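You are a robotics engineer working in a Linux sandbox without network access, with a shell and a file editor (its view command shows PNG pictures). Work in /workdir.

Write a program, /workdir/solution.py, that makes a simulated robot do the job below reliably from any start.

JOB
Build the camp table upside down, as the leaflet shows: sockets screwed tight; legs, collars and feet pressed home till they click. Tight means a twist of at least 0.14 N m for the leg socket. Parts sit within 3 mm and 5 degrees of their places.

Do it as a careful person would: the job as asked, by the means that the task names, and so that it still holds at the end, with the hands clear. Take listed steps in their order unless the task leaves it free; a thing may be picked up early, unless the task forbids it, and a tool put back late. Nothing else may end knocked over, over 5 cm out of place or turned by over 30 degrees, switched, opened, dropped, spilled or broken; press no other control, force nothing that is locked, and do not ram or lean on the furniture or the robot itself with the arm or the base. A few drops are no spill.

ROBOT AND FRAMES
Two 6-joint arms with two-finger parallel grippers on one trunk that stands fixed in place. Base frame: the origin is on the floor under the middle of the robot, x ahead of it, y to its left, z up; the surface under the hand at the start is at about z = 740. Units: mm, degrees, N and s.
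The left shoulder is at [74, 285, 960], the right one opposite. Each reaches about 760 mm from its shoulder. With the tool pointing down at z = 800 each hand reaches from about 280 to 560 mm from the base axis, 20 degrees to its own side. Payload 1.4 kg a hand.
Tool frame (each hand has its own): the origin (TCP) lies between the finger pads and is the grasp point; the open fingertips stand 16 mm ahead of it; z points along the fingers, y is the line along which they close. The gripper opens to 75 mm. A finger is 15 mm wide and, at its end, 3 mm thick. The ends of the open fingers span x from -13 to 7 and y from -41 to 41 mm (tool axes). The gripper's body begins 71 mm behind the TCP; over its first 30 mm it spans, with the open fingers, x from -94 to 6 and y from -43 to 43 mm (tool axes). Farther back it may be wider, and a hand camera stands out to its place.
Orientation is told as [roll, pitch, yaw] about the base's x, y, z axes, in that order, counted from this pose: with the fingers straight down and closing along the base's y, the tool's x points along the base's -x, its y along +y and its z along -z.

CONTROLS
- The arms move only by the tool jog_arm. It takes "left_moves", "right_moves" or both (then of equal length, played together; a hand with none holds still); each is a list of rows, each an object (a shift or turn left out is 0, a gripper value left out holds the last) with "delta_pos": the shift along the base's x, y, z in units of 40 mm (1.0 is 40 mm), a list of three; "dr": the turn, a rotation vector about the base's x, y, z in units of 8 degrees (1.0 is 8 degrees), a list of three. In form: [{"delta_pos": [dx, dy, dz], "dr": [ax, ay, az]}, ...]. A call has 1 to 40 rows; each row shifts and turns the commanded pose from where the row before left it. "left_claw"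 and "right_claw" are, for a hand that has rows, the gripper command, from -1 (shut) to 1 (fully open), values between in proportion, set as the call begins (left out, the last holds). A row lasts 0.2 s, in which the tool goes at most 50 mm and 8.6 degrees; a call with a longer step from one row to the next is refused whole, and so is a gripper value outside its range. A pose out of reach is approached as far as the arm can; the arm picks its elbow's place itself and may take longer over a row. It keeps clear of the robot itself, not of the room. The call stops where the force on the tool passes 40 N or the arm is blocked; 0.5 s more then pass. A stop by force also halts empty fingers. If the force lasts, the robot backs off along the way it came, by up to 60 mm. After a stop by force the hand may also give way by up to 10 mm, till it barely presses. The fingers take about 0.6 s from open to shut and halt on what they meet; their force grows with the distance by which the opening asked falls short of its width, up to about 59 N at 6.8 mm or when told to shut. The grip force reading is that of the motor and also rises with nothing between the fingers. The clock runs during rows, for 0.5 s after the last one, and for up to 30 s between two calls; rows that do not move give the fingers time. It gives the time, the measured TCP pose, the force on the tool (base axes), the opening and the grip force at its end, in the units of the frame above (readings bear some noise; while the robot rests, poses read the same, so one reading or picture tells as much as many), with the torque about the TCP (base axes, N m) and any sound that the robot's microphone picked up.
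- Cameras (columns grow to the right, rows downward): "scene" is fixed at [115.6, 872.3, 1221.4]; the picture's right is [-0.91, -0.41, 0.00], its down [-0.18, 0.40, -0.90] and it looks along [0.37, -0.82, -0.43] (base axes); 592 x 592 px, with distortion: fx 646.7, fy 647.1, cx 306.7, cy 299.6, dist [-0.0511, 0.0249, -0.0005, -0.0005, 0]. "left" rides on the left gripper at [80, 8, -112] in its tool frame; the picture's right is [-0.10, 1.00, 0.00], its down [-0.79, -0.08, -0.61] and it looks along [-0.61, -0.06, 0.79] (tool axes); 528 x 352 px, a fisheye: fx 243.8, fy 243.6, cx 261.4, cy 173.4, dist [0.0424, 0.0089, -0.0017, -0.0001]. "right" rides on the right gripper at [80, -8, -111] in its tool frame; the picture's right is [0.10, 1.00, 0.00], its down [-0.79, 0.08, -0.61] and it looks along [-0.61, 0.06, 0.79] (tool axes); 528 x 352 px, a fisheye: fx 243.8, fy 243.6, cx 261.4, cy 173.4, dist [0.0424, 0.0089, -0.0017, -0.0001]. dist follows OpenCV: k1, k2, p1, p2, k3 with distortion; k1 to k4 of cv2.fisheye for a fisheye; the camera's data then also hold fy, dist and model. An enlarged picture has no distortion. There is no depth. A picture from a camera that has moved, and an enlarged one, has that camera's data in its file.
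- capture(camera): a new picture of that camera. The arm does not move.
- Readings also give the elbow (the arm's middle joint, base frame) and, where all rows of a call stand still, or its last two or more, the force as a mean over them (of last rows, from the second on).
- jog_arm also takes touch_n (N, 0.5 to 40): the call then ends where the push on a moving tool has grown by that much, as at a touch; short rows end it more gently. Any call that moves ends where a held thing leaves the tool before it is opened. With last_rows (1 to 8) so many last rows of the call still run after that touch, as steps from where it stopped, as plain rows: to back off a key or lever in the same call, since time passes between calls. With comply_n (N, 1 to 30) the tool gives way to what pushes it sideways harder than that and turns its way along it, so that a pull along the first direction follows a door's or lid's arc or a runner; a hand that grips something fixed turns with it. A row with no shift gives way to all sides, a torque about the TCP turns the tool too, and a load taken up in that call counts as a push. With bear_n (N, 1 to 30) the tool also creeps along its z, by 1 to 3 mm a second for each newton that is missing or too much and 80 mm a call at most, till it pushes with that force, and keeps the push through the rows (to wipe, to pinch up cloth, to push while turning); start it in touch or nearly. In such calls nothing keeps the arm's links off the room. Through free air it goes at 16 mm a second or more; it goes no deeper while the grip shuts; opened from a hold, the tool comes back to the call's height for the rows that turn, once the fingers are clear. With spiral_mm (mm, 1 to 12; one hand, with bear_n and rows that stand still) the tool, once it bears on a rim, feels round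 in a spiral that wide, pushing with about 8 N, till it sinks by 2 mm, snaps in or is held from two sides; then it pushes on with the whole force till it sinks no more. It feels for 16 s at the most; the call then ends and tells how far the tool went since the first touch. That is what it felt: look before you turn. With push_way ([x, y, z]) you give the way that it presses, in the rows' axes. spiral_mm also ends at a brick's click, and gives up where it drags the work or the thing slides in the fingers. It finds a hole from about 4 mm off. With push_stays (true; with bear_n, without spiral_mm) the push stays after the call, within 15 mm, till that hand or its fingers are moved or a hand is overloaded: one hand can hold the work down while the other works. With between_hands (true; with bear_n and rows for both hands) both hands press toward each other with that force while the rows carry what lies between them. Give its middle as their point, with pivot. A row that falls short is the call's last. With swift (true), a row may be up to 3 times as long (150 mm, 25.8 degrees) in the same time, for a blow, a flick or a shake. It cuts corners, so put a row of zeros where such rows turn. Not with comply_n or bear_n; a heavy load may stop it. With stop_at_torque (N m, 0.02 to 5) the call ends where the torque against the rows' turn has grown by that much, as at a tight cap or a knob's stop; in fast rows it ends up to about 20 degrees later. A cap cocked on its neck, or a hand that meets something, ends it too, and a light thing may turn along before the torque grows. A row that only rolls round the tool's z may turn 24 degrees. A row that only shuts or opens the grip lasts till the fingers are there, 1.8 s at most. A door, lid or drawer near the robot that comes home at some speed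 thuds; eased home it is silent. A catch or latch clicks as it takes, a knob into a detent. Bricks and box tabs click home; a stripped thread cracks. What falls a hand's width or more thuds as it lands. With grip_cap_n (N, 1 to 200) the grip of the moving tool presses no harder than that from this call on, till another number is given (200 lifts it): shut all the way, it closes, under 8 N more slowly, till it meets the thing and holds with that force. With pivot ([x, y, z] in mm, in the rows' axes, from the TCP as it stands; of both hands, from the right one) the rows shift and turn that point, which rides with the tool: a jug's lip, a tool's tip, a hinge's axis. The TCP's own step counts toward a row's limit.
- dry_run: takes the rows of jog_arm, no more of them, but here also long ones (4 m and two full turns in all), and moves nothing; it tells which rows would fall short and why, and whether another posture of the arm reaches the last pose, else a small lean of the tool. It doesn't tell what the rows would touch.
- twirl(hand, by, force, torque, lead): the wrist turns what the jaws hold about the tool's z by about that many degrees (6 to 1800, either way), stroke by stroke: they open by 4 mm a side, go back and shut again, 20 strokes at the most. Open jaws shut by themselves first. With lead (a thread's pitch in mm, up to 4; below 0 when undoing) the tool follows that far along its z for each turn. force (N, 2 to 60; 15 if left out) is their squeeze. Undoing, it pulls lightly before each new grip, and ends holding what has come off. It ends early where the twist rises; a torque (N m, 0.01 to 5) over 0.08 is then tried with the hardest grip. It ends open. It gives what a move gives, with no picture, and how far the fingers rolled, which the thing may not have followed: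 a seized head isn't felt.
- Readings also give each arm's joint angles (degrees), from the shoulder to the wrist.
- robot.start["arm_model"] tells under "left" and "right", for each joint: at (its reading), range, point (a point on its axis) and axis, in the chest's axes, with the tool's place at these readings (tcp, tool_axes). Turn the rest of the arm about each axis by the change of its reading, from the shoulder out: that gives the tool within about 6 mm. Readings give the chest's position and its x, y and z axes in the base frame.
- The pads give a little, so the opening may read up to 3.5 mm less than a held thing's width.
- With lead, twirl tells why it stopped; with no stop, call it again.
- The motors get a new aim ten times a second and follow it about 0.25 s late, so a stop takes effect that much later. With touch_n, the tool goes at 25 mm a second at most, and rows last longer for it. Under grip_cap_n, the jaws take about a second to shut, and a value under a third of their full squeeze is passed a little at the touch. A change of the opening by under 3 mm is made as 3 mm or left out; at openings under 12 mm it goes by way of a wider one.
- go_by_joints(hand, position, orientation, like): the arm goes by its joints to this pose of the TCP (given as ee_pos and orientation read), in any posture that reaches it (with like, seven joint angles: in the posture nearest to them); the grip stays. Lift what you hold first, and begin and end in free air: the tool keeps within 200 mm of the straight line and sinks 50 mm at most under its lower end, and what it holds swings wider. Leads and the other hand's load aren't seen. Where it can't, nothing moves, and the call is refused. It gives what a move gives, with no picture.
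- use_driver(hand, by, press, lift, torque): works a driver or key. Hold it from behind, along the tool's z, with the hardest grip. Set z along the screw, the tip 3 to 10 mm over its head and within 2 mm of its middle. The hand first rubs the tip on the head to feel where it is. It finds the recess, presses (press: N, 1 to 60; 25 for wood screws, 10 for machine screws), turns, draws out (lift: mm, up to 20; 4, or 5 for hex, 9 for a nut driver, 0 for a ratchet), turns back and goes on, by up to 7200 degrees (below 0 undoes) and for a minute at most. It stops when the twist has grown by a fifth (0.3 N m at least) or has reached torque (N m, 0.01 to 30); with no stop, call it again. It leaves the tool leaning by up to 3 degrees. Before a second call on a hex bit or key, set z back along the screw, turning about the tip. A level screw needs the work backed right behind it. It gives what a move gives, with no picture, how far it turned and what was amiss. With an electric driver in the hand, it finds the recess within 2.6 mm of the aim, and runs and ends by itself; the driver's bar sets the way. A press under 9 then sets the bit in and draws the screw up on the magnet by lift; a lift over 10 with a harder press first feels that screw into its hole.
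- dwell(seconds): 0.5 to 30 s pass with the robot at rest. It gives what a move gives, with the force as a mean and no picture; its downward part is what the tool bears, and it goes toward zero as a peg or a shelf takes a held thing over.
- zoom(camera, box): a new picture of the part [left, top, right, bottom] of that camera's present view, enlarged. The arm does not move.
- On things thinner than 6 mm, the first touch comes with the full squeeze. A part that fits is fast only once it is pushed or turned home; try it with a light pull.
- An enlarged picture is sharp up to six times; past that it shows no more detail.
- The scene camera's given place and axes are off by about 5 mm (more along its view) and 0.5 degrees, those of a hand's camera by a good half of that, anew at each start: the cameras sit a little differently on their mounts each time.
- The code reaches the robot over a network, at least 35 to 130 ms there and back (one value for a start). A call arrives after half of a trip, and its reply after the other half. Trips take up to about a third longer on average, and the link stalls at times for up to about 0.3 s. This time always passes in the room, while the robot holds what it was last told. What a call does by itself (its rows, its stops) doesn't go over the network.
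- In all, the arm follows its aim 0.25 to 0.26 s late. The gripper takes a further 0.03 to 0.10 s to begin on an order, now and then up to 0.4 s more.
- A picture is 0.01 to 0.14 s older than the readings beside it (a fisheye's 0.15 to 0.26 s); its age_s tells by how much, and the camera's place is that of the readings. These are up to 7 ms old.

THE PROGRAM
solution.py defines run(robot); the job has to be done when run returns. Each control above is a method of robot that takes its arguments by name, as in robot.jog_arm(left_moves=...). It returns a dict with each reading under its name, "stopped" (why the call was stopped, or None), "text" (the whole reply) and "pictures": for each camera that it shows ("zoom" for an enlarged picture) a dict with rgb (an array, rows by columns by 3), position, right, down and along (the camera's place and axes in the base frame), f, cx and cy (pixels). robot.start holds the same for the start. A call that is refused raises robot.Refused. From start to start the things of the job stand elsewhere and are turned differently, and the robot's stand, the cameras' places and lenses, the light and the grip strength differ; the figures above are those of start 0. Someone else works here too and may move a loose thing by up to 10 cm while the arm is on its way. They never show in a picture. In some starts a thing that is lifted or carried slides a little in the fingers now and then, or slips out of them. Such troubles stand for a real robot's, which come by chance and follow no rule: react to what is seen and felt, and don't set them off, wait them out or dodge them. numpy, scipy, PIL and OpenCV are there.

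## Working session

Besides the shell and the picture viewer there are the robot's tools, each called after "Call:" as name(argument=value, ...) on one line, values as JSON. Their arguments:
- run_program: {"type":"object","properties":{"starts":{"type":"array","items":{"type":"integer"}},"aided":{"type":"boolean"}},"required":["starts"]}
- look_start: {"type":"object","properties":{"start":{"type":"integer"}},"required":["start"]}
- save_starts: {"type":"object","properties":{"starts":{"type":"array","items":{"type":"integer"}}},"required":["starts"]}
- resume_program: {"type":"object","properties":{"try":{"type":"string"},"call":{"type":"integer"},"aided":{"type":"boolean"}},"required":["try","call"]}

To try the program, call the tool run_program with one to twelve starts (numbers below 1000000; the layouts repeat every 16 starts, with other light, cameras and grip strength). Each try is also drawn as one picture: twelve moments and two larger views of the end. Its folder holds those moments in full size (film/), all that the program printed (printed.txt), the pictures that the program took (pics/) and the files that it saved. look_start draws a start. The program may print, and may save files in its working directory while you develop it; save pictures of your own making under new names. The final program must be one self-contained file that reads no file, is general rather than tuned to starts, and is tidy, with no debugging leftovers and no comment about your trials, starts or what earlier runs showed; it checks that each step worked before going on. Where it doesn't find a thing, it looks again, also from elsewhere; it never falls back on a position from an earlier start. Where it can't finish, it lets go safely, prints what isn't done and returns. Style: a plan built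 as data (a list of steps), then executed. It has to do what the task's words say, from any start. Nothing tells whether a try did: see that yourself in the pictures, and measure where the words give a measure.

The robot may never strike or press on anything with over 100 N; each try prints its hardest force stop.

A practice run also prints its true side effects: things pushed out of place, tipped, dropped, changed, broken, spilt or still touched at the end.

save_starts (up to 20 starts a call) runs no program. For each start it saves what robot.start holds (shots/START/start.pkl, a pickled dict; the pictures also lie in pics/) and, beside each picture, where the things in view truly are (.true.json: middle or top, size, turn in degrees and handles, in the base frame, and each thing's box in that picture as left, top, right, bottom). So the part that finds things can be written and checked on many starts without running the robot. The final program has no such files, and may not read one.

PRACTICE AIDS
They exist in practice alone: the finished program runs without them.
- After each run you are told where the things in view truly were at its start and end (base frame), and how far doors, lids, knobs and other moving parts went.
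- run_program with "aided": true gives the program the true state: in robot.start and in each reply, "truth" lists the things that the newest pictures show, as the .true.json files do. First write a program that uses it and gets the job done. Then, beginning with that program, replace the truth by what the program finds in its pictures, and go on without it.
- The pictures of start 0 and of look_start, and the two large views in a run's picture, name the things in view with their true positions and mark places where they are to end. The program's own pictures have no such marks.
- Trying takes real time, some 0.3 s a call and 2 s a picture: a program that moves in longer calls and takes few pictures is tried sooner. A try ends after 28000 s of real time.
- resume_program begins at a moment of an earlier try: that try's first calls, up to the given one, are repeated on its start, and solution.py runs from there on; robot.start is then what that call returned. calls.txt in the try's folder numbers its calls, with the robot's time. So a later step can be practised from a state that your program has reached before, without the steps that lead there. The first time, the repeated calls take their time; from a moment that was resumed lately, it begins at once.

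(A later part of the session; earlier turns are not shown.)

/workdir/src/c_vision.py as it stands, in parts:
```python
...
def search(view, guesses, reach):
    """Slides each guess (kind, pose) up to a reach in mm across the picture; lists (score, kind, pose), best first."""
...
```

```bash
cd /workdir; grep -n -e SETBACK -e FAILED -e CRASH runs/030_start53/out.txt | cut -c1-200; W=170 dev/o 030_start53 117 330
```

```text
279:[286 691]     SETBACK the left fingers didn't close on the part as they should
280:[286 691] FAILED _perform2 socket/0 the left fingers didn't close on the part as they should
1438:[1335 2438]         SETBACK no collar can be reached
1439:[1335 2438] FAILED _perform2 collar/2 no collar can be reached
1447:[1335 2438]         SETBACK no collar can be reached
1448:[1335 2438] FAILED _perform2 collar/2 no collar can be reached
1456:[1335 2438]         SETBACK no collar can be reached
1457:[1335 2438] FAILED _perform2 collar/2 no collar can be reached
1465:[1335 2438]         SETBACK no collar can be reached
1466:[1335 2438] FAILED _perform2 collar/2 no collar can be reached
[117 348] identify [ 629.6 -133.6 754. ] ['socket', 'foot'] -> socket [ 632.4 -112.4 753.1] tilt 96 q0.74
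[117 348] fetch_early [socket/1 socket/0 socket/2 socket/3 leg/1 leg/0]
[117 348] CHECKPOINT cp00 pics 93 cpu 284
[117 348] perform socket/1
[117 348] screw socket/1
[117 348] deliver socket/1
[117 348] route socket [281.4 218.8 764.1] [M(left ga60+ w24 [-8.2 0. 39.1] S[518.1 333.7 756. ]t0)] 1s
[117 348] grasp <socket board None> M(left ga60+ w24 [-8.2 0. 39.1] S[518.1 333.7 756. ]t0)
[121 378] remeasure left <socket board None>
[122 378] refit socket [280.4 218.6 764.1] tilt 96.6 q0.89 v1.0 moved [ 0. 0. -0.1 -0.6 -0.3 0. ]
[126 385] place left <socket left None> S[518.1 333.7 756. ]t0
[129 391] fit socket [513. 324.1 820. ] tilt 0.4 q0.99 n81 moved [-0.2 0.6 0. -0.2 -0.3 -0.6]
[131 393] gauge left <socket left None> [<stud top 1>]
[135 398] fit stud [517.3 336.3 769.3] tilt 0.0 q1.00 n28 moved [ 0. -0. -0. -0.4 2.2 1.6]
[135 398] fit stud [518.3 336.2 768.4] tilt 0.0 q0.93 n33 moved [0. 0. 0. 0.7 2.1 0.7]
[135 398] fit socket [519.9 334.7 782.4] tilt 1.2 q0.98 n115 moved [ 0.9 0.3 -0. 0.4 -0.3 -1.1]
[135 398] sd [ 7.5 5.2 14.7 4.2 8.5 7.1] eyes [ -92. -371. 143.] [ -77. -126. 26.]
[138 403] fit stud [517.3 336.4 769.2] tilt 0.0 q1.00 n28 moved [ 0. -0. -0. -0.4 2.4 1.7]
[138 403] fit stud [518.4 336.4 768.4] tilt 0.0 q0.94 n33 moved [0. 0. 0. 0.7 2.3 0.9]
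[138 403] fit stud [516.2 336. 767.9] tilt 0.0 q0.78 n26 moved [-0. -0. -0. -1.4 1.9 0.4]
[138 403] fit socket [519.7 333.9 782.6] tilt 1.1 q0.99 n176 moved [ 0.8 0.6 -0.3 -0. -1. -0.9]
[138 403] sd [ 4.9 3.9 14.5 3.4 5.3 5.5] eyes [ -91. -371. 143.] [ -77. -125. 26.] [-284. -297. 41.]
[140 406] seek [514.2 329.1 809.2] [[517.7 334. 767.5]] 3.42 [[0.1 0.2]
[144 411] lower [514.2 329.1 798. ] 3.60
[145 412] bring_in_reach left <socket left 1>
[148 416] confirm right <socket top 1>
[149 416] remeasure right <socket top 1>
[150 416] refit socket [516.7 335.7 781.3] tilt 0.1 q0.95 v1.0 moved [-0.1 -0. 0. -1.1 1.2 1.3]
[228 580] CHECKPOINT cp01 pics 115 cpu 300
[228 580] perform socket/0
[228 580] screw socket/0
[228 580] deliver socket/0
[228 580] route socket [ 632.1 -111.9 754. ] [] 0s
[228 580] route socket [ 421.7 -253.2 754.1] [M(right ga100+ w30 [-9.4 0. 4.9] S[437.4 -82. 767.2]t96) M(left ga50- w24 [ 7.3 0. 38.5] S[492.8 83.3 756.9]t0)] 2s
[228 580] shift_aside <socket board None> M(right ga100+ w30 [-9.4 0. 4.9] S[437.4 -82. 767.2]t96)
[228 580] grasp <socket board None> M(right ga100+ w30 [-9.4 0. 4.9] S[437.4 -82. 767.2]t96)
[232 590] remeasure right <socket board None>
[233 590] refit socket [ 420.9 -253. 754. ] tilt 96.7 q0.63 v1.0 moved [-0.1 0. 0.7 -0.4 0.4 0. ]
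[238 597] place right <socket right None> S[437.4 -82. 767.2]t96
[241 602] fit socket [431.2 -76.2 811.8] tilt 96.6 q0.87 n101 moved [ 0.3 0.3 0.1 -0.5 0.4 1. ]
[242 604] lower [433.6 -78. 775.2] -1
[248 611] route socket [423.3 -67.8 764.9] [M(left ga50- w24 [ 7.3 0. 38.5] S[492.8 82.4 756.8]t0)] 0s
[248 611] grasp <socket board None> M(left ga50- w24 [ 7.3 0. 38.5] S[492.8 82.4 756.8]t0)
[252 622] remeasure left <socket board None>
[253 622] refit socket [424.4 -67.5 764.9] tilt 96.0 q0.84 v1.0 moved [ 0.3 0.2 -0.5 1.1 0.3 -0. ]
[257 629] place left <socket left None> S[492.8 82.4 756.8]t0
[260 636] fit socket [492.7 90.2 820.5] tilt 0.4 q0.80 n61 moved [-0. 0. 0. 0.2 0. 0.5]
[261 637] gauge left <socket left None> [<stud top 0>]
[265 646] fit stud [492.2 82.3 770. ] tilt 0.0 q0.89 n35 moved [ 0. 0. -0. -0.8 0.5 1.9]
[265 646] fit stud [493. 81.8 768.1] tilt 0.0 q0.00 n0 moved [0. 0. 0. 0. 0. 0.]
[265 646] fit socket [494.7 82.4 781. ] tilt 0.4 q0.93 n71 moved [-0.5 0. -0.1 0.5 0.4 -0.6]
[265 646] sd [ 4.1 10.8 14.6 14.9 2. 11. ] eyes [-254. -7. 117.]
[268 660] fit stud [492.3 82.3 769.9] tilt 0.0 q0.89 n35 moved [ 0. 0. -0. -0.8 0.6 1.9]
[268 660] fit stud [493.1 81.7 768. ] tilt 0.0 q0.00 n0 moved [0. 0. 0. 0. 0. 0.]
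[268 660] fit stud [494.5 81.8 768.6] tilt 0.0 q0.77 n35 moved [-0. -0. -0. 1.4 0.1 0.6]
[268 660] fit socket [493.8 82.3 781.2] tilt 0.5 q0.94 n146 moved [-0.4 0.3 0.2 -0.3 0.3 -0.3]
[268 660] sd [ 3.7 6.5 14.3 3.4 2. 6.6] eyes [-253. -7. 116.] [-177. -185. 120.]
[271 664] seek [494.5 88.4 806.3] [[493.1 81.7 768. ]] 3.42 [[0.1 0. ]
[273 666] lower [494.5 88.4 795.1] 3.60
[274 667] bring_in_reach left <socket left 0>
[277 671] confirm right <socket top 0>
[278 671] remeasure right <socket top 0>
[279 671] refit socket [493.8 81.1 781.4] tilt 0.0 q0.85 v1.0 moved [ 0. -0. -0. 0.3 -0.6 1. ]
[286 691] SETBACK the left fingers didn't close on the part as they should
[286 691] FAILED _perform2 socket/0 the left fingers didn't close on the part as they should
[286 691] recover
[286 691] free_hand left
[289 695] CHECKPOINT cp02 pics 131 cpu 329
[289 695] perform socket/2
[289 695] screw socket/2
[289 695] deliver socket/2
[289 695] route socket [ 632. -112.5 754.1] [] 0s
[289 695] route socket [ 477.8 -271.4 754.1] [M(right ga90+ w30 [-9.5 0. 5.6] S[437.3 -82.2 767.3]t96) M(left ga50- w24 [ 7.3 0. 34.7] S[323.8 86. 757. ]t0)] 2s
[289 695] shift_aside <socket board None> M(right ga90+ w30 [-9.5 0. 5.6] S[437.3 -82.2 767.3]t96)
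[289 695] grasp <socket board None> M(right ga90+ w30 [-9.5 0. 5.6] S[437.3 -82.2 767.3]t96)
[293 706] remeasure right <socket board None>
[294 706] refit socket [ 477.8 -273.3 754.1] tilt 96.6 q0.68 v1.0 moved [ 0.1 0.1 1.3 0.2 -1.7 0. ]
[299 714] place right <socket right None> S[437.3 -82.2 767.3]t96
[302 720] fit socket [431.5 -77.8 811.1] tilt 96.9 q0.86 n102 moved [-0.4 -0.3 0.2 -0.3 -0. 0.8]
[303 723] lower [432.9 -77.5 774.2] -1
[309 730] route socket [423.3 -68.2 765.1] [M(left ga50- w24 [ 7.3 0. 34.7] S[323.5 87.4 757. ]t0)] 1s
[309 730] grasp <socket board None> M(left ga50- w24 [ 7.3 0. 34.7] S[323.5 87.4 757. ]t0)
[313 742] remeasure left <socket board None>
[314 742] refit socket [428.1 -62.8 765.1] tilt 95.9 q0.78 v1.0 moved [0.3 0.3 0.7 4.9 5.3 0. ]
[318 749] place left <socket left None> S[323.5 87.4 757. ]t0
[321 755] fit socket [319.3 84. 817.2] tilt 0.6 q0.87 n65 moved [ 1.3 -0.8 0. -0.1 0.1 0.7]
[322 757] gauge left <socket left None> [<stud top 2>]
[326 770] fit stud [321.8 85.6 769. ] tilt 0.0 q0.82 n35 moved [-0. 0. 0. -0.8 -0.8 1.1]
[326 770] fit stud [322.6 86.4 767.9] tilt 0.0 q0.00 n0 moved [0. 0. 0. 0. 0. 0.]
[326 770] fit socket [323.4 84.6 781.2] tilt 0.8 q0.89 n74 moved [-0.7 -0.2 -0.1 -0.4 -1.4 -1. ]
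[326 770] sd [ 8.1 6.6 14.8 8. 13. 10.9] eyes [ 158. -260. 145.]
 [249. 149. 934.9]] 6 [[0. 0. ]
```

```bash
cd /workdir; W=200 dev/o 030_start53 279 289 all; grep -n "top \[" runs/030_start53/out.txt | awk 'NR%14==0' | sed -e 's/  */ /g' -e 's/tool\/top moved \[[^]]*\]//' | cut -c1-110; grep -n collar runs/030_start53/out.txt | grep -e refit -e route -e fetch -e make_room | sed -e 's/  */ /g' | cut -c1-170 | head -30
```

```text
[279 671] refit socket [493.8 81.1 781.4] tilt 0.0 q0.85 v1.0 moved [ 0. -0. -0. 0.3 -0.6 1. ]
[279 671] = True
[280 676] . grip [500.3 116.2 821.7] lag [-0. 0.1 0.1 -0.3 0.5 -0.5] F [-0.7 0.5 -1.1] Mz 0.03 w 44.0
[284 687] obs l True tool/top moved [-0. -0.1 -0.1 -0.2 0.5 0.4] top [ -1.5 412.1 213.8] board [ 0.4 434.4 204.9 751. ]
[286 691] . grip [491.6 79.4 793.7] lag [ 0. 0. 0. -0.2 -0.3 4.2] F [-0.2 -0.5 0.3] Mz 0.01 w 27.2
[286 691] SETBACK the left fingers didn't close on the part as they should
[286 691] FAILED _perform2 socket/0 the left fingers didn't close on the part as they should
[286 691] recover
[286 691] free_hand left
[287 692] . ease [491.9 79.5 793.5] lag [ 0. 0.1 0.1 -0.3 -0.1 0.2] F [ 0.9 -1. 2.7] Mz 0.02 w 27.2
[288 694] . grip [491.6 79.6 792.2] lag [ 0. 0.1 0. 0. -0.2 1.5] F [ 0.8 -0.8 0.9] Mz 0.04 w 44.2
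[289 695] CHECKPOINT cp02 pics 131 cpu 329
[289 695] perform socket/2
[289 695] screw socket/2
[289 695] deliver socket/2
[289 695] route socket [ 632. -112.5 754.1] [] 0s
[289 695] route socket [ 477.8 -271.4 754.1] [M(right ga90+ w30 [-9.5 0. 5.6] S[437.3 -82.2 767.3]t96) M(left ga50- w24 [ 7.3 0. 34.7] S[323.8 86. 757. ]t0)] 2s
[289 695] shift_aside <socket board None> M(right ga90+ w30 [-9.5 0. 5.6] S[437.3 -82.2 767.3]t96)
[289 695] grasp <socket board None> M(right ga90+ w30 [-9.5 0. 5.6] S[437.3 -82.2 767.3]t96)
73:[82 224] obs r True  top [ 0.4 433.6 203.8] board [ 0.4 434.1 204.9 749.1]
183:[186 501] obs r True  top [ 2.4 426.4 208.1] board [ 0.5 434.1 205.2 750.7]
277:[284 687] obs l True  top [ -1.5 412.1 213.8] board [ 0.4 434.4 204.9 751. ]
390:[403 986] obs r True  top [ -1.6 409.5 215.8] board [ 0.4 434.2 204.6 750.9]
495:[504 1164] obs l True  top [ -8.8 429.8 218. ] board [ 0.2 434.8 203.3 751.5]
576:[586 1337] obs r True  top [ -8.8 427.4 221.2] board [ 0.1 434.8 203.2 751.6]
633:[662 1498] obs r True  top [-14.1 415.5 226.6] board [ 0.1 435. 203. 751.6]
667:[702 1540] obs r True  top [-17.3 406.5 224.5] board [ 0.1 435. 203. 751.6]
707:[749 1600] obs r True  top [-18.7 401.3 224. ] board [ 0.1 435. 203. 751.6]
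741:[787 1639] obs r True  top [-21.3 395. 221.2] board [ 0.1 435. 203.1 751.5]
781:[835 1699] obs r True  top [-25.2 386. 218.2] board [ 0.1 435. 203.1 751.5]
872:[921 1822] obs l True  top [-32.2 389.5 212.5] board [ 0.1 435.1 202.9 751.4]
1076:[1053 2034] obs r True  top [-31.8 390.3 213.4] board [ 0.1 435.4 202.7 751.2]
1218:[1166 2205] obs l True  top [-32.1 390.2 213.5] board [ 0.1 435.4 202.4 750.8]
1395:[1301 2396] obs l True  top [-32.4 386.4 210.8] board [ 0.1 435.2 202.5 750.8]
1277:[1197 2244] route collar [289.2 148.8 756.8] [] 0s
1278:[1197 2244] route collar [390.1 -9.7 756.8] [M(left ga50+ w22 [-7.3 0. 18.2] S[531.3 278.6 880.8]t0)] 1s
1283:[1202 2261] refit collar [389.7 -10.6 756.9] tilt 0.8 q0.80 v1.0 moved [-0. -0.8 0. -0.4 -1. 0.1]
1324:[1237 2308] route collar [289.1 148.8 756.8] [] 0s
1325:[1237 2308] route collar [ 514. -121.4 756.8] [M(right ga30+ w22 [-4.7 0. 20.3] S[393.9 59.1 880.7]t0)] 2s
1330:[1242 2318] refit collar [ 514.6 -122.1 756.9] tilt 0.9 q0.85 v1.0 moved [ 0.4 -0.6 0.6 0.7 -0.8 0.1]
1372:[1281 2366] route collar [289.1 148.8 756.8] [] 0s
1373:[1281 2366] route collar [ 443.4 -181.8 756.8] [M(left ga50+ w22 [-7.3 0. 18.2] S[384.2 369.8 880.7]t0)] 1s
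1378:[1286 2376] refit collar [ 443.4 -181.7 756.8] tilt 0.1 q0.00 v0.0 moved [0. 0. 0. 0. 0. 0.]
1383:[1288 2376] refit collar [ 443.4 -181.7 756.8] tilt 0.1 q0.00 v0.0 moved [0. 0. 0. 0. 0. 0.]
1387:[1291 2379] refit collar [ 444.5 -182.9 756.9] tilt 0.5 q0.97 v1.0 moved [-0.3 -0.2 -0.5 1.1 -1.2 0.1]
1391:[1294 2381] refit collar [ 444.5 -182.9 756.9] tilt 0.5 q0.00 v0.0 moved [0. 0. 0. 0. 0. 0.]
1436:[1335 2438] route collar [289.1 148.8 756.8] [] 0s
1437:[1335 2438] make_room [<collar board None>]
1445:[1335 2438] route collar [289.1 148.8 756.8] [] 0s
1446:[1335 2438] make_room [<collar board None>]
1454:[1335 2438] route collar [289.1 148.8 756.8] [] 0s
1455:[1335 2438] make_room [<collar board None>]
1463:[1335 2438] route collar [289.1 148.8 756.8] [] 0s
1464:[1335 2438] make_room [<collar board None>]
```

View /workdir/runs/030_start53/film.png

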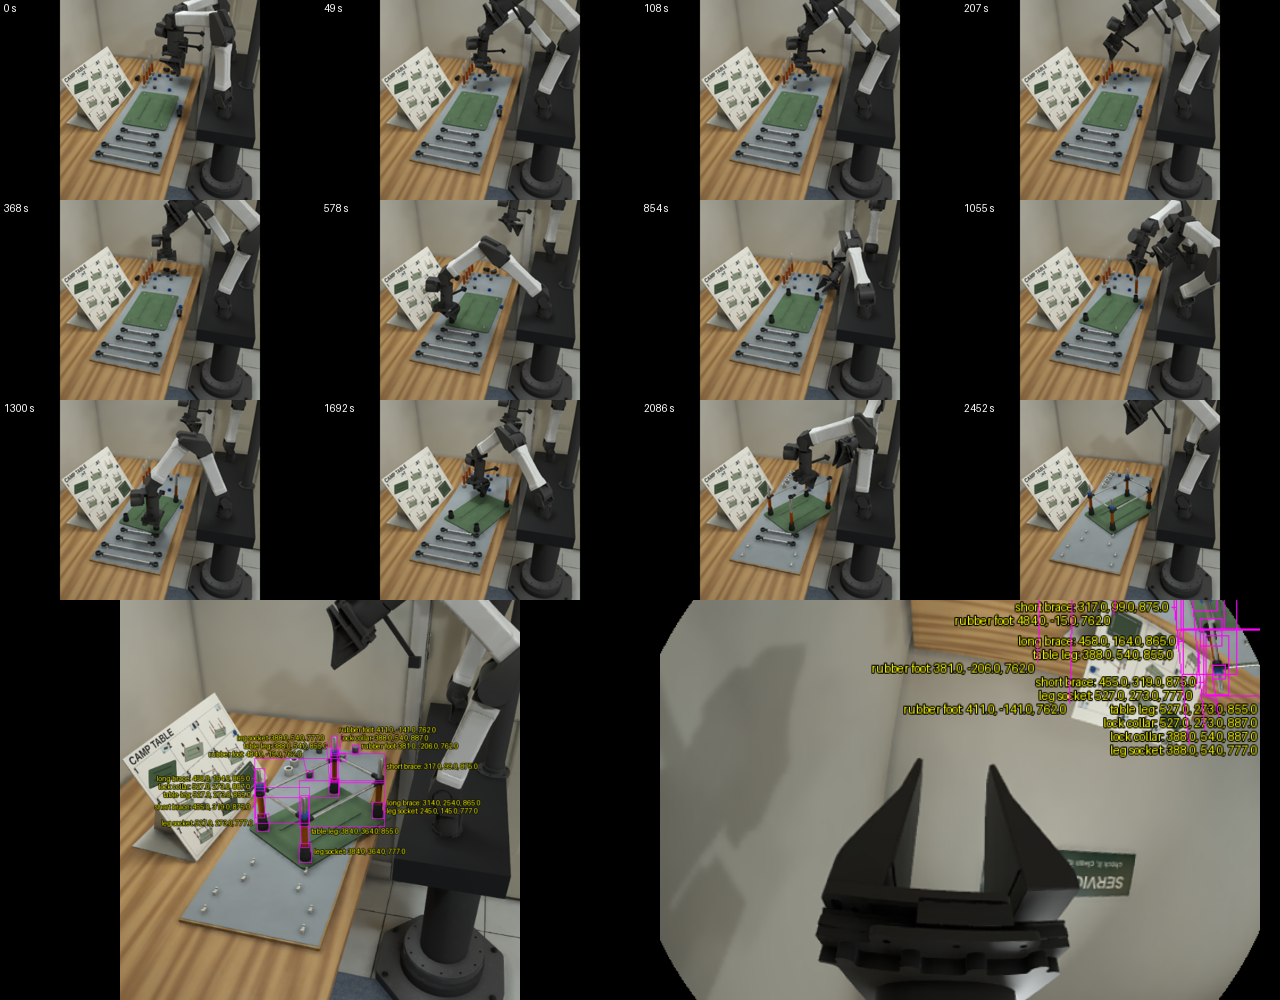

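```bash
cd /workdir; W=200 dev/o 030_start53 586 930 all | grep -e ' obs ' -e twist -e perform -e drag -e lower -e ' screw' -e 'refit' -e 'route' | sed -e 's/tool\/top moved \[[^]]*\]//' -e 's/board \[.*//' -e 's/lag.*F//' | cut -c1-130 | awk 'NR<100'
```

```text
[586 1337] obs r True  top [ -8.8 427.4 221.2] 
[587 1338] . screw [365.1 363.4 796.4]  [-2.1 -2.1 2.4] Mz 0.4 w 22.5
[588 1338] obs r True  top [ -8.7 427.5 222.8] 
[589 1340] . screw [365.4 364.1 796.6]  [ 0.3 -0.2 2.1] Mz 0.26 w 22.5
[590 1340] obs r True  top [-13. 417.4 218.7] 
[591 1341] . screw [365.6 363.9 797.5]  [ 0.6 -0.4 -3.4] Mz 0.2 w 22.5
[593 1344] perform socket/0
[593 1344] screw socket/0
[594 1344] obs l True  top [-13.4 416.5 215.3] 
[597 1352] obs l True  top [-13. 418.1 215. ] 
[598 1352] refit socket [472.4 69.4 780.9] tilt 0.3 q0.77 v1.0 moved [ 0.2 0.2 0. 0.7 0.2 -0.4]
[602 1361] obs l True  top [-13. 418.2 215.3] 
[606 1373] . twist [471.7 69.9 799.9]  [ 3.3 -2.6 0. ] Mz 0.04 w 24.5
[608 1374] obs r True  top [-13.3 416.9 217.9] 
[609 1380] . screw [468.5 71.2 795.9]  [ 1.3 -1.2 -0.5] Mz -0.01 w 44.5
[616 1394] . twist [470.7 68.9 799.2]  [0.3 0.1 0.8] Mz 0.03 w 25.0
[618 1395] obs r True  top [-13.3 416.9 218.1] 
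[619 1401] . screw [467.7 70.5 794.9]  [-0.2 -1. -0.4] Mz -0.01 w 44.0
[624 1412] . twist [468.6 68.1 798.5]  [-0.7 -1. -0.6] Mz -0.01 w 23.0
[626 1414] obs r True  top [-13.7 415.7 218.3] 
[627 1420] . screw [466.2 69.5 797.4]  [-1.8 0.6 -0.5] Mz -0.02 w 44.0
[631 1430] . twist [468.7 69.5 798.3]  [-0.7 -0.3 0.3] Mz -0.01 w 24.5
[633 1432] obs r True  top [-13.7 415.4 218.4] 
[634 1438] . screw [467.7 70.9 797. ]  [ 0.8 -0.6 -0.9] Mz -0.01 w 44.5
[638 1448] . twist [467.2 69.5 798.5]  [ 1.2 -1.8 0.3] Mz 0.05 w 24.8
[640 1450] obs r True  top [-14. 414.6 218.7] 
[641 1456] . screw [464.1 71.2 796.9]  [ 0.7 -0.8 0.1] Mz 0.04 w 43.8
[645 1466] . twist [466.6 69.4 800.1]  [-2.2 0.1 1.6] Mz 0.05 w 24.2
[647 1468] obs r True  top [-14.1 414.2 218.8] 
[648 1474] . screw [464. 70.1 795.1]  [ 0.7 -0.4 0.3] Mz 0.05 w 44.2
[652 1484] . twist [463.5 61.5 797.4]  [0.7 0.2 0.3] Mz -0.01 w 0.0 stopped in row 25 (left hand): the held thing left the tool; t
[654 1486] obs r True  top [-13.1 416.4 226.6] 
[655 1492] . screw [468.8 81.5 794.3]  [ 1.4 -0.8 -0.7] Mz -0.04 w 43.5
[659 1497] . screw [468.3 78.8 795.2]  [-1.5 0.6 0. ] Mz 0.48 w 24.2
[660 1497] obs r True  top [-13.8 416.2 226.9] 
[661 1498] . screw [467.5 78.5 795.9]  [ 2.9 -1.5 0.2] Mz 0.46 w 24.5
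[662 1498] obs r True  top [-14.1 415.5 226.6] 
[663 1500] . screw [466.8 78.7 795.5]  [ 0.2 -0.8 -0.3] Mz 0.4 w 24.5
[664 1500] obs r True  top [-14.2 415.1 226.5] 
[665 1501] . screw [465.3 77.9 795.6]  [-0.4 -0.3 0.9] Mz 0.27 w 24.2
[666 1501] obs r True  top [-14.6 414.2 226.2] 
[667 1502] . screw [466. 78.2 795.4]  [1.9 0.4 0.3] Mz 0.03 w 23.5
[668 1502] obs r True  top [-14.6 414.2 226.6] 
[669 1504] . screw [465.8 78.1 795.5]  [ 2.8 -0.8 -0.1] Mz 0.06 w 23.0
[670 1504] obs r True  top [-14.7 413.7 226.7] 
[671 1505] . screw [465.6 77.9 795.3]  [0.5 0.5 0. ] Mz 0.16 w 22.8
[672 1505] obs r True  top [-14.9 413.2 226.3] 
[673 1507] . screw [463.3 76.9 795.4]  [ 0.6 0.4 -0.1] Mz 0.28 w 22.5
[674 1507] obs r True  top [-15.5 411.8 225.7] 
[675 1508] . screw [462.3 76.5 796.5]  [ 4.5 -2.9 0.6] Mz 0.18 w 22.5
[681 1520] . twist [470.1 65.6 799.7]  [-4. 2.6 0.6] Mz 0.03 w 9.5 stopped in row 15 (left hand): the held thing left the tool; th
[683 1522] obs r True  top [-16.2 409.2 225.3] 
[684 1526] . screw [452.7 75.1 798.7]  [-0.5 -0.2 -0.4] Mz -0.01 w 44.0
[689 1532] . screw [454.2 75. 795.3]  [ 0.6 -1.6 2.3] Mz 0.57 w 24.0
[690 1532] obs r True  top [-16.3 408.9 225.3] 
[691 1533] . screw [453.1 74.7 795.3]  [-2. -0.1 0.8] Mz 0.61 w 24.2
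[692 1533] obs r True  top [-16.6 408.2 225. ] 
[693 1534] . screw [453.2 74.5 795.5]  [ 1.7 -0.7 -0.1] Mz 0.43 w 24.5
[694 1534] obs r True  top [-16.6 408.2 225. ] 
[695 1536] . screw [452. 74.4 795.6]  [-0.4 -0.2 1. ] Mz 0.33 w 24.5
[696 1536] obs r True  top [-17. 407.4 224.5] 
[697 1537] . screw [452.1 74.5 795.6]  [1.2 1.5 0.3] Mz 0.01 w 23.8
[698 1537] obs r True  top [-17.1 406.9 224.3] 
[699 1538] . screw [452.5 74.3 795.8]  [ 2. -0.6 0.9] Mz 0.01 w 23.0
[700 1538] obs r True  top [-17.2 406.6 224.4] 
[701 1540] . screw [452.4 74.6 795.5]  [-0.8 0.7 0.1] Mz 0.09 w 22.8
[702 1540] obs r True  top [-17.3 406.5 224.5] 
[703 1541] . screw [452.4 74.4 796. ]  [ 3.1 -1.1 0.3] Mz 0.22 w 22.5
[704 1541] obs r True  top [-17.4 406. 224. ] 
[705 1542] . screw [452.1 73.7 796.1]  [ 3.1 -1.4 0.2] Mz 0.22 w 22.5
[711 1555] . twist [456.2 62.3 797.4]  [-2.1 1.5 -0.2] Mz -0.01 w 9.5 stopped in row 15 (left hand): the held thing left the tool;
[713 1556] obs r True  top [-18.5 402.8 223.3] 
[714 1561] . screw [441.6 72.1 797.7]  [-3.8 1.8 0.4] Mz 0.0 w 44.5
[717 1564] . screw [441.9 70.6 797.8]  [ 2. -2.2 3.4] Mz 0.76 w 23.8
[718 1564] obs r True  top [-18.5 402.6 223.7] 
[719 1566] . screw [442.2 70.7 798.1]  [ 2.6 -2.1 3. ] Mz 0.51 w 24.0
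[720 1566] obs r True  top [-18.5 402.6 223.9] 
[721 1567] . screw [442.3 71.2 797.7]  [ 1.1 -1.7 2. ] Mz 0.49 w 24.2
[722 1567] obs r True  top [-18.5 402.6 223.9] 
[723 1568] . screw [442.7 71.6 797.7]  [ 1.8 -0.8 2.9] Mz 0.35 w 24.2
[724 1568] obs r True  top [-18.5 402.6 224. ] 
[725 1570] . screw [442.7 72.5 797.8]  [ 3.7 -0.8 0.3] Mz 0.28 w 24.0
[726 1570] obs r True  top [-18.6 402.4 223.8] 
[727 1571] . screw [443.1 71.5 797.5]  [2.4 0.4 1.4] Mz -0.04 w 23.5
[728 1571] obs r True  top [-18.6 402.3 223.8] 
[729 1572] . screw [443.9 71.6 797.7]  [ 1.8 -0.4 2.6] Mz 0.0 w 22.8
[730 1572] obs r True  top [-18.6 402.4 223.7] 
[731 1574] . screw [444.3 71.6 797.6]  [0.4 1. 1.6] Mz 0.16 w 22.5
[732 1574] obs r True  top [-18.6 402.3 223.8] 
[733 1575] . screw [444. 71.5 797.8]  [-2.3 1.5 -0.7] Mz 0.09 w 22.5
[737 1586] . twist [449.2 50.9 797.4]  [-0.4 0.1 -1. ] Mz 0.01 w 0.5 stopped in row 19 (left hand): the held thing left the tool; 
[739 1588] obs r True  top [-18.4 401.6 224.2] 
[740 1593] . screw [438.4 78.8 792.7]  [-3.9 1.1 -0.1] Mz -0.06 w 44.5
[744 1597] . screw [440.5 70.8 797.7]  [-1.5 -0.6 1.7] Mz 0.66 w 23.8
[745 1597] obs r True  top [-18.6 401.7 224.1] 
[746 1598] . screw [439.8 70.7 797.6]  [-0.3 -1.2 0. ] Mz 0.61 w 24.0
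[747 1598] obs r True  top [-18.7 401.4 224.1] 
[748 1600] . screw [440.1 71. 797.8]  [ 0.8 -1.5 0.6] Mz 0.53 w 24.2
[749 1600] obs r True  top [-18.7 401.3 224. ] 
```

```bash
cd /workdir; cat > /tmp/m.py <<'E'
import re,glob,sys
for f in sorted(glob.glob(f'/workdir/runs/{sys.argv[1]}_*/out.txt')):
    L=open(f).read().split('\n');cur=None;yaw=None;seq=[];out=[];n=0;lost=0
    def flush():
        global seq
        if seq: out.append('('+' '.join(seq)+')');seq=[]
    for l in L:
        if ' perform ' in l or 'END' in l:
            flush()
            if cur and 'socket' in cur: print(f.split('/')[3][-2:],cur,'strokes',n,'lost',lost,f'yaw {y0}>{yaw}',*out)
            cur=l.split()[-1];out=[];n=lost=0;y0=yaw
        m=re.search(r'obs .*top \[ *(-?[\d.]+)',l.split('moved')[-1] and l)
        m=re.search(r'\] top \[ *(-?[\d.]+)',l)
        if m:
            y=float(m[1])
            if seq and seq[-1][-1]=='/': seq[-1]+=f'{yaw-y:.1f}'
            yaw=y
        if '. twist' in l: flush();n+=1;lost+='left the tool' in l
        m=re.search(r'\. screw .*Mz (-?[\d.]+) w ([\d.]+)',l)
        if m and float(m[2])<35: seq.append(f'{m[1]}/')
E
python /tmp/m.py 030 | cut -c1-250
```

```text
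45 socket/1 strokes 7 lost 0 yaw -0.3>-2.1 (0.0/0.0 0.13/0.0 0.23/0.0 0.23/2.8 0.25/)
45 socket/0 strokes 8 lost 0 yaw -2.1>-6.8 (0.25/0.3 0.13/0.3 0.21/1.7 0.26/)
45 socket/2 strokes 7 lost 0 yaw -6.8>-5.6 (0.15/-0.2 0.27/0.1 0.47/0.4 0.32/4.3 0.3/)
45 socket/3 strokes 7 lost 0 yaw -5.6>-12.1 (0.09/0.0 0.12/0.1 0.15/0.2 0.19/0.2 0.38/1.1 0.29/4.8 0.24/)
46 socket/1 strokes 7 lost 0 yaw -0.2>-5.0 (0.17/0.3 0.17/0.0 0.03/0.0 0.12/0.0 0.2/0.0 0.38/1.4 0.32/4.3 0.29/)
46 socket/0 strokes 8 lost 1 yaw -5.0>-12.5 (0.19/0.3 0.27/0.6 0.28/4.0 0.18/)
46 socket/2 strokes 7 lost 0 yaw -12.5>-10.3 (0.26/0.2 0.12/0.1 0.41/3.3 0.27/)
46 socket/3 strokes 7 lost 0 yaw -10.3>-15.2 (0.08/-0.4 0.21/0.0 0.12/0.0 0.34/1.1 0.23/4.2 0.38/)
47 socket/1 strokes 7 lost 1 yaw -0.2>-1.7 (0.28/0.0 0.23/0.2 0.29/4.1 0.32/)
47 socket/0 strokes 7 lost 0 yaw -1.7>-8.2 (0.33/5.0 0.37/)
47 socket/2 strokes 7 lost 0 yaw -8.2>-10.2 (0.3/0.3 0.43/1.7 0.18/)
47 socket/3 strokes 7 lost 0 yaw -10.2>-13.4 (0.09/0.2 0.08/0.0 0.07/0.1 0.13/0.2 0.29/1.7 0.15/)
49 socket/1 strokes 7 lost 0 yaw 0.0>-2.9 (0.21/-0.2 0.15/0.0 0.3/1.3 0.23/3.5 0.2/)
49 socket/0 strokes 9 lost 0 yaw -2.9>-8.3 (0.33/0.5 0.17/3.9 0.26/)
49 socket/2 strokes 7 lost 0 yaw -8.3>-13.8 (0.28/0.3 0.19/0.1 0.2/4.0 0.28/)
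49 socket/3 strokes 7 lost 0 yaw -13.8>-18.9 (0.2/0.0 0.23/0.1 0.35/0.3 0.38/4.1 0.28/)
50 socket/1 strokes 9 lost 1 yaw 0.2>2.9 (0.2/1.7 0.17/)
50 socket/0 strokes 9 lost 0 yaw 2.9>-0.8 (0.12/0.2 0.12/0.1 0.18/0.1 0.12/0.1 -0.01/0.0 -0.03/0.0 0.11/0.0 0.19/2.2 0.15/)
50 socket/2 strokes 7 lost 0 yaw -0.8>-4.5 (0.24/0.3 0.25/2.3 0.37/)
50 socket/3 strokes 0 lost 0 yaw -4.5>-4.7
51 socket/1 strokes 9 lost 1 yaw 0.8>2.5 (0.12/-0.4 0.26/2.2 0.24/)
51 socket/0 strokes 9 lost 0 yaw 2.5>-0.3 (0.17/0.2 0.01/0.0 0.04/0.0 -0.02/0.0 0.21/0.0 0.42/2.0 0.29/)
51 socket/2 strokes 7 lost 1 yaw -0.3>-6.6 (0.26/0.6 0.37/0.4 0.29/3.5 0.36/)
51 socket/3 strokes 7 lost 0 yaw -6.6>-10.7 (0.28/0.2 0.25/0.4 0.36/2.4 0.25/)
52 socket/1 strokes 0 lost 0 yaw -1.4>-1.5
52 socket/0 strokes 18 lost 0 yaw -1.5>-11.2 (0.14/0.1 0.2/0.0 0.18/0.0 0.28/0.0 0.19/0.0 0.19/0.1 0.09/0.1 0.13/0.2 -0.02/) (0.41/6.8 0.33/)
52 socket/2 strokes 7 lost 0 yaw -11.2>-16.3 (0.17/-0.1 0.17/0.0 0.19/1.4 0.33/2.9 0.15/)
52 socket/3 strokes 7 lost 0 yaw -16.3>-19.6 (0.1/0.5 0.27/0.3 0.17/0.1 0.05/0.0 0.02/0.0 0.19/0.0 0.27/2.4 0.3/)
52 socket/1 strokes 0 lost 0 yaw -19.6>-19.8
53 socket/1 strokes 7 lost 0 yaw 0.4>-1.3 (0.19/-0.3 0.37/-0.1 0.27/4.5 0.28/)
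53 socket/0 strokes 0 lost 0 yaw -1.3>-1.5
53 socket/2 strokes 7 lost 1 yaw -1.5>-8.2 (0.18/0.5 0.2/0.4 0.3/0.9 0.21/4.0 0.2/)
53 socket/3 strokes 7 lost 0 yaw -8.2>-13.0 (0.09/-0.1 0.16/-0.1 0.18/0.0 0.4/-0.1 0.26/4.3 0.2/)
53 socket/0 strokes 14 lost 8 yaw -13.0>-32.1 (0.48/0.7 0.46/0.3 0.4/0.1 0.27/0.4 0.03/0.0 0.06/0.1 0.16/0.2 0.28/0.6 0.18/) (0.57/0.1 0.61/0.3 0.43/0.0 0.33/0.4 0.01/0.1 0.01/0.1 0.09/0.1 0.22/0.1 0.22/) (0.76/0.0 0.51/0.0 0.49/0.0 0.35/0.0 0.28/0.1
54 socket/1 strokes 8 lost 0 yaw -0.5>-2.8 (0.23/0.0 0.3/-0.1 0.22/0.1 0.2/2.5 0.29/)
54 socket/0 strokes 11 lost 0 yaw -2.8>-5.9 (0.17/0.1 0.24/0.0 0.27/0.0 0.14/2.1 0.22/)
54 socket/2 strokes 7 lost 0 yaw -5.9>-11.5 (0.29/0.5 0.27/0.5 0.37/3.4 0.36/)
54 socket/3 strokes 7 lost 0 yaw -11.5>-15.0 (0.1/0.0 0.27/0.0 0.18/0.2 0.17/0.3 0.29/2.5 0.15/)
55 socket/1 strokes 11 lost 0 yaw -1.5>1.9 (0.24/0.1 0.5/0.5 0.43/4.2 0.24/)
55 socket/0 strokes 8 lost 0 yaw 1.9>0.2 (0.23/0.2 0.13/-0.1 0.34/0.1 0.38/2.2 0.46/)
55 socket/2 strokes 7 lost 0 yaw 0.2>-1.8 (0.21/0.4 0.18/0.0 0.27/2.3 0.26/)
55 socket/3 strokes 8 lost 0 yaw -1.8>-8.6 (0.16/0.2 0.14/0.0 0.28/0.2 0.2/0.1 0.12/0.0 -0.01/0.0 0.13/0.0 0.26/0.0 0.44/) (0.3/5.3 0.15/)
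```

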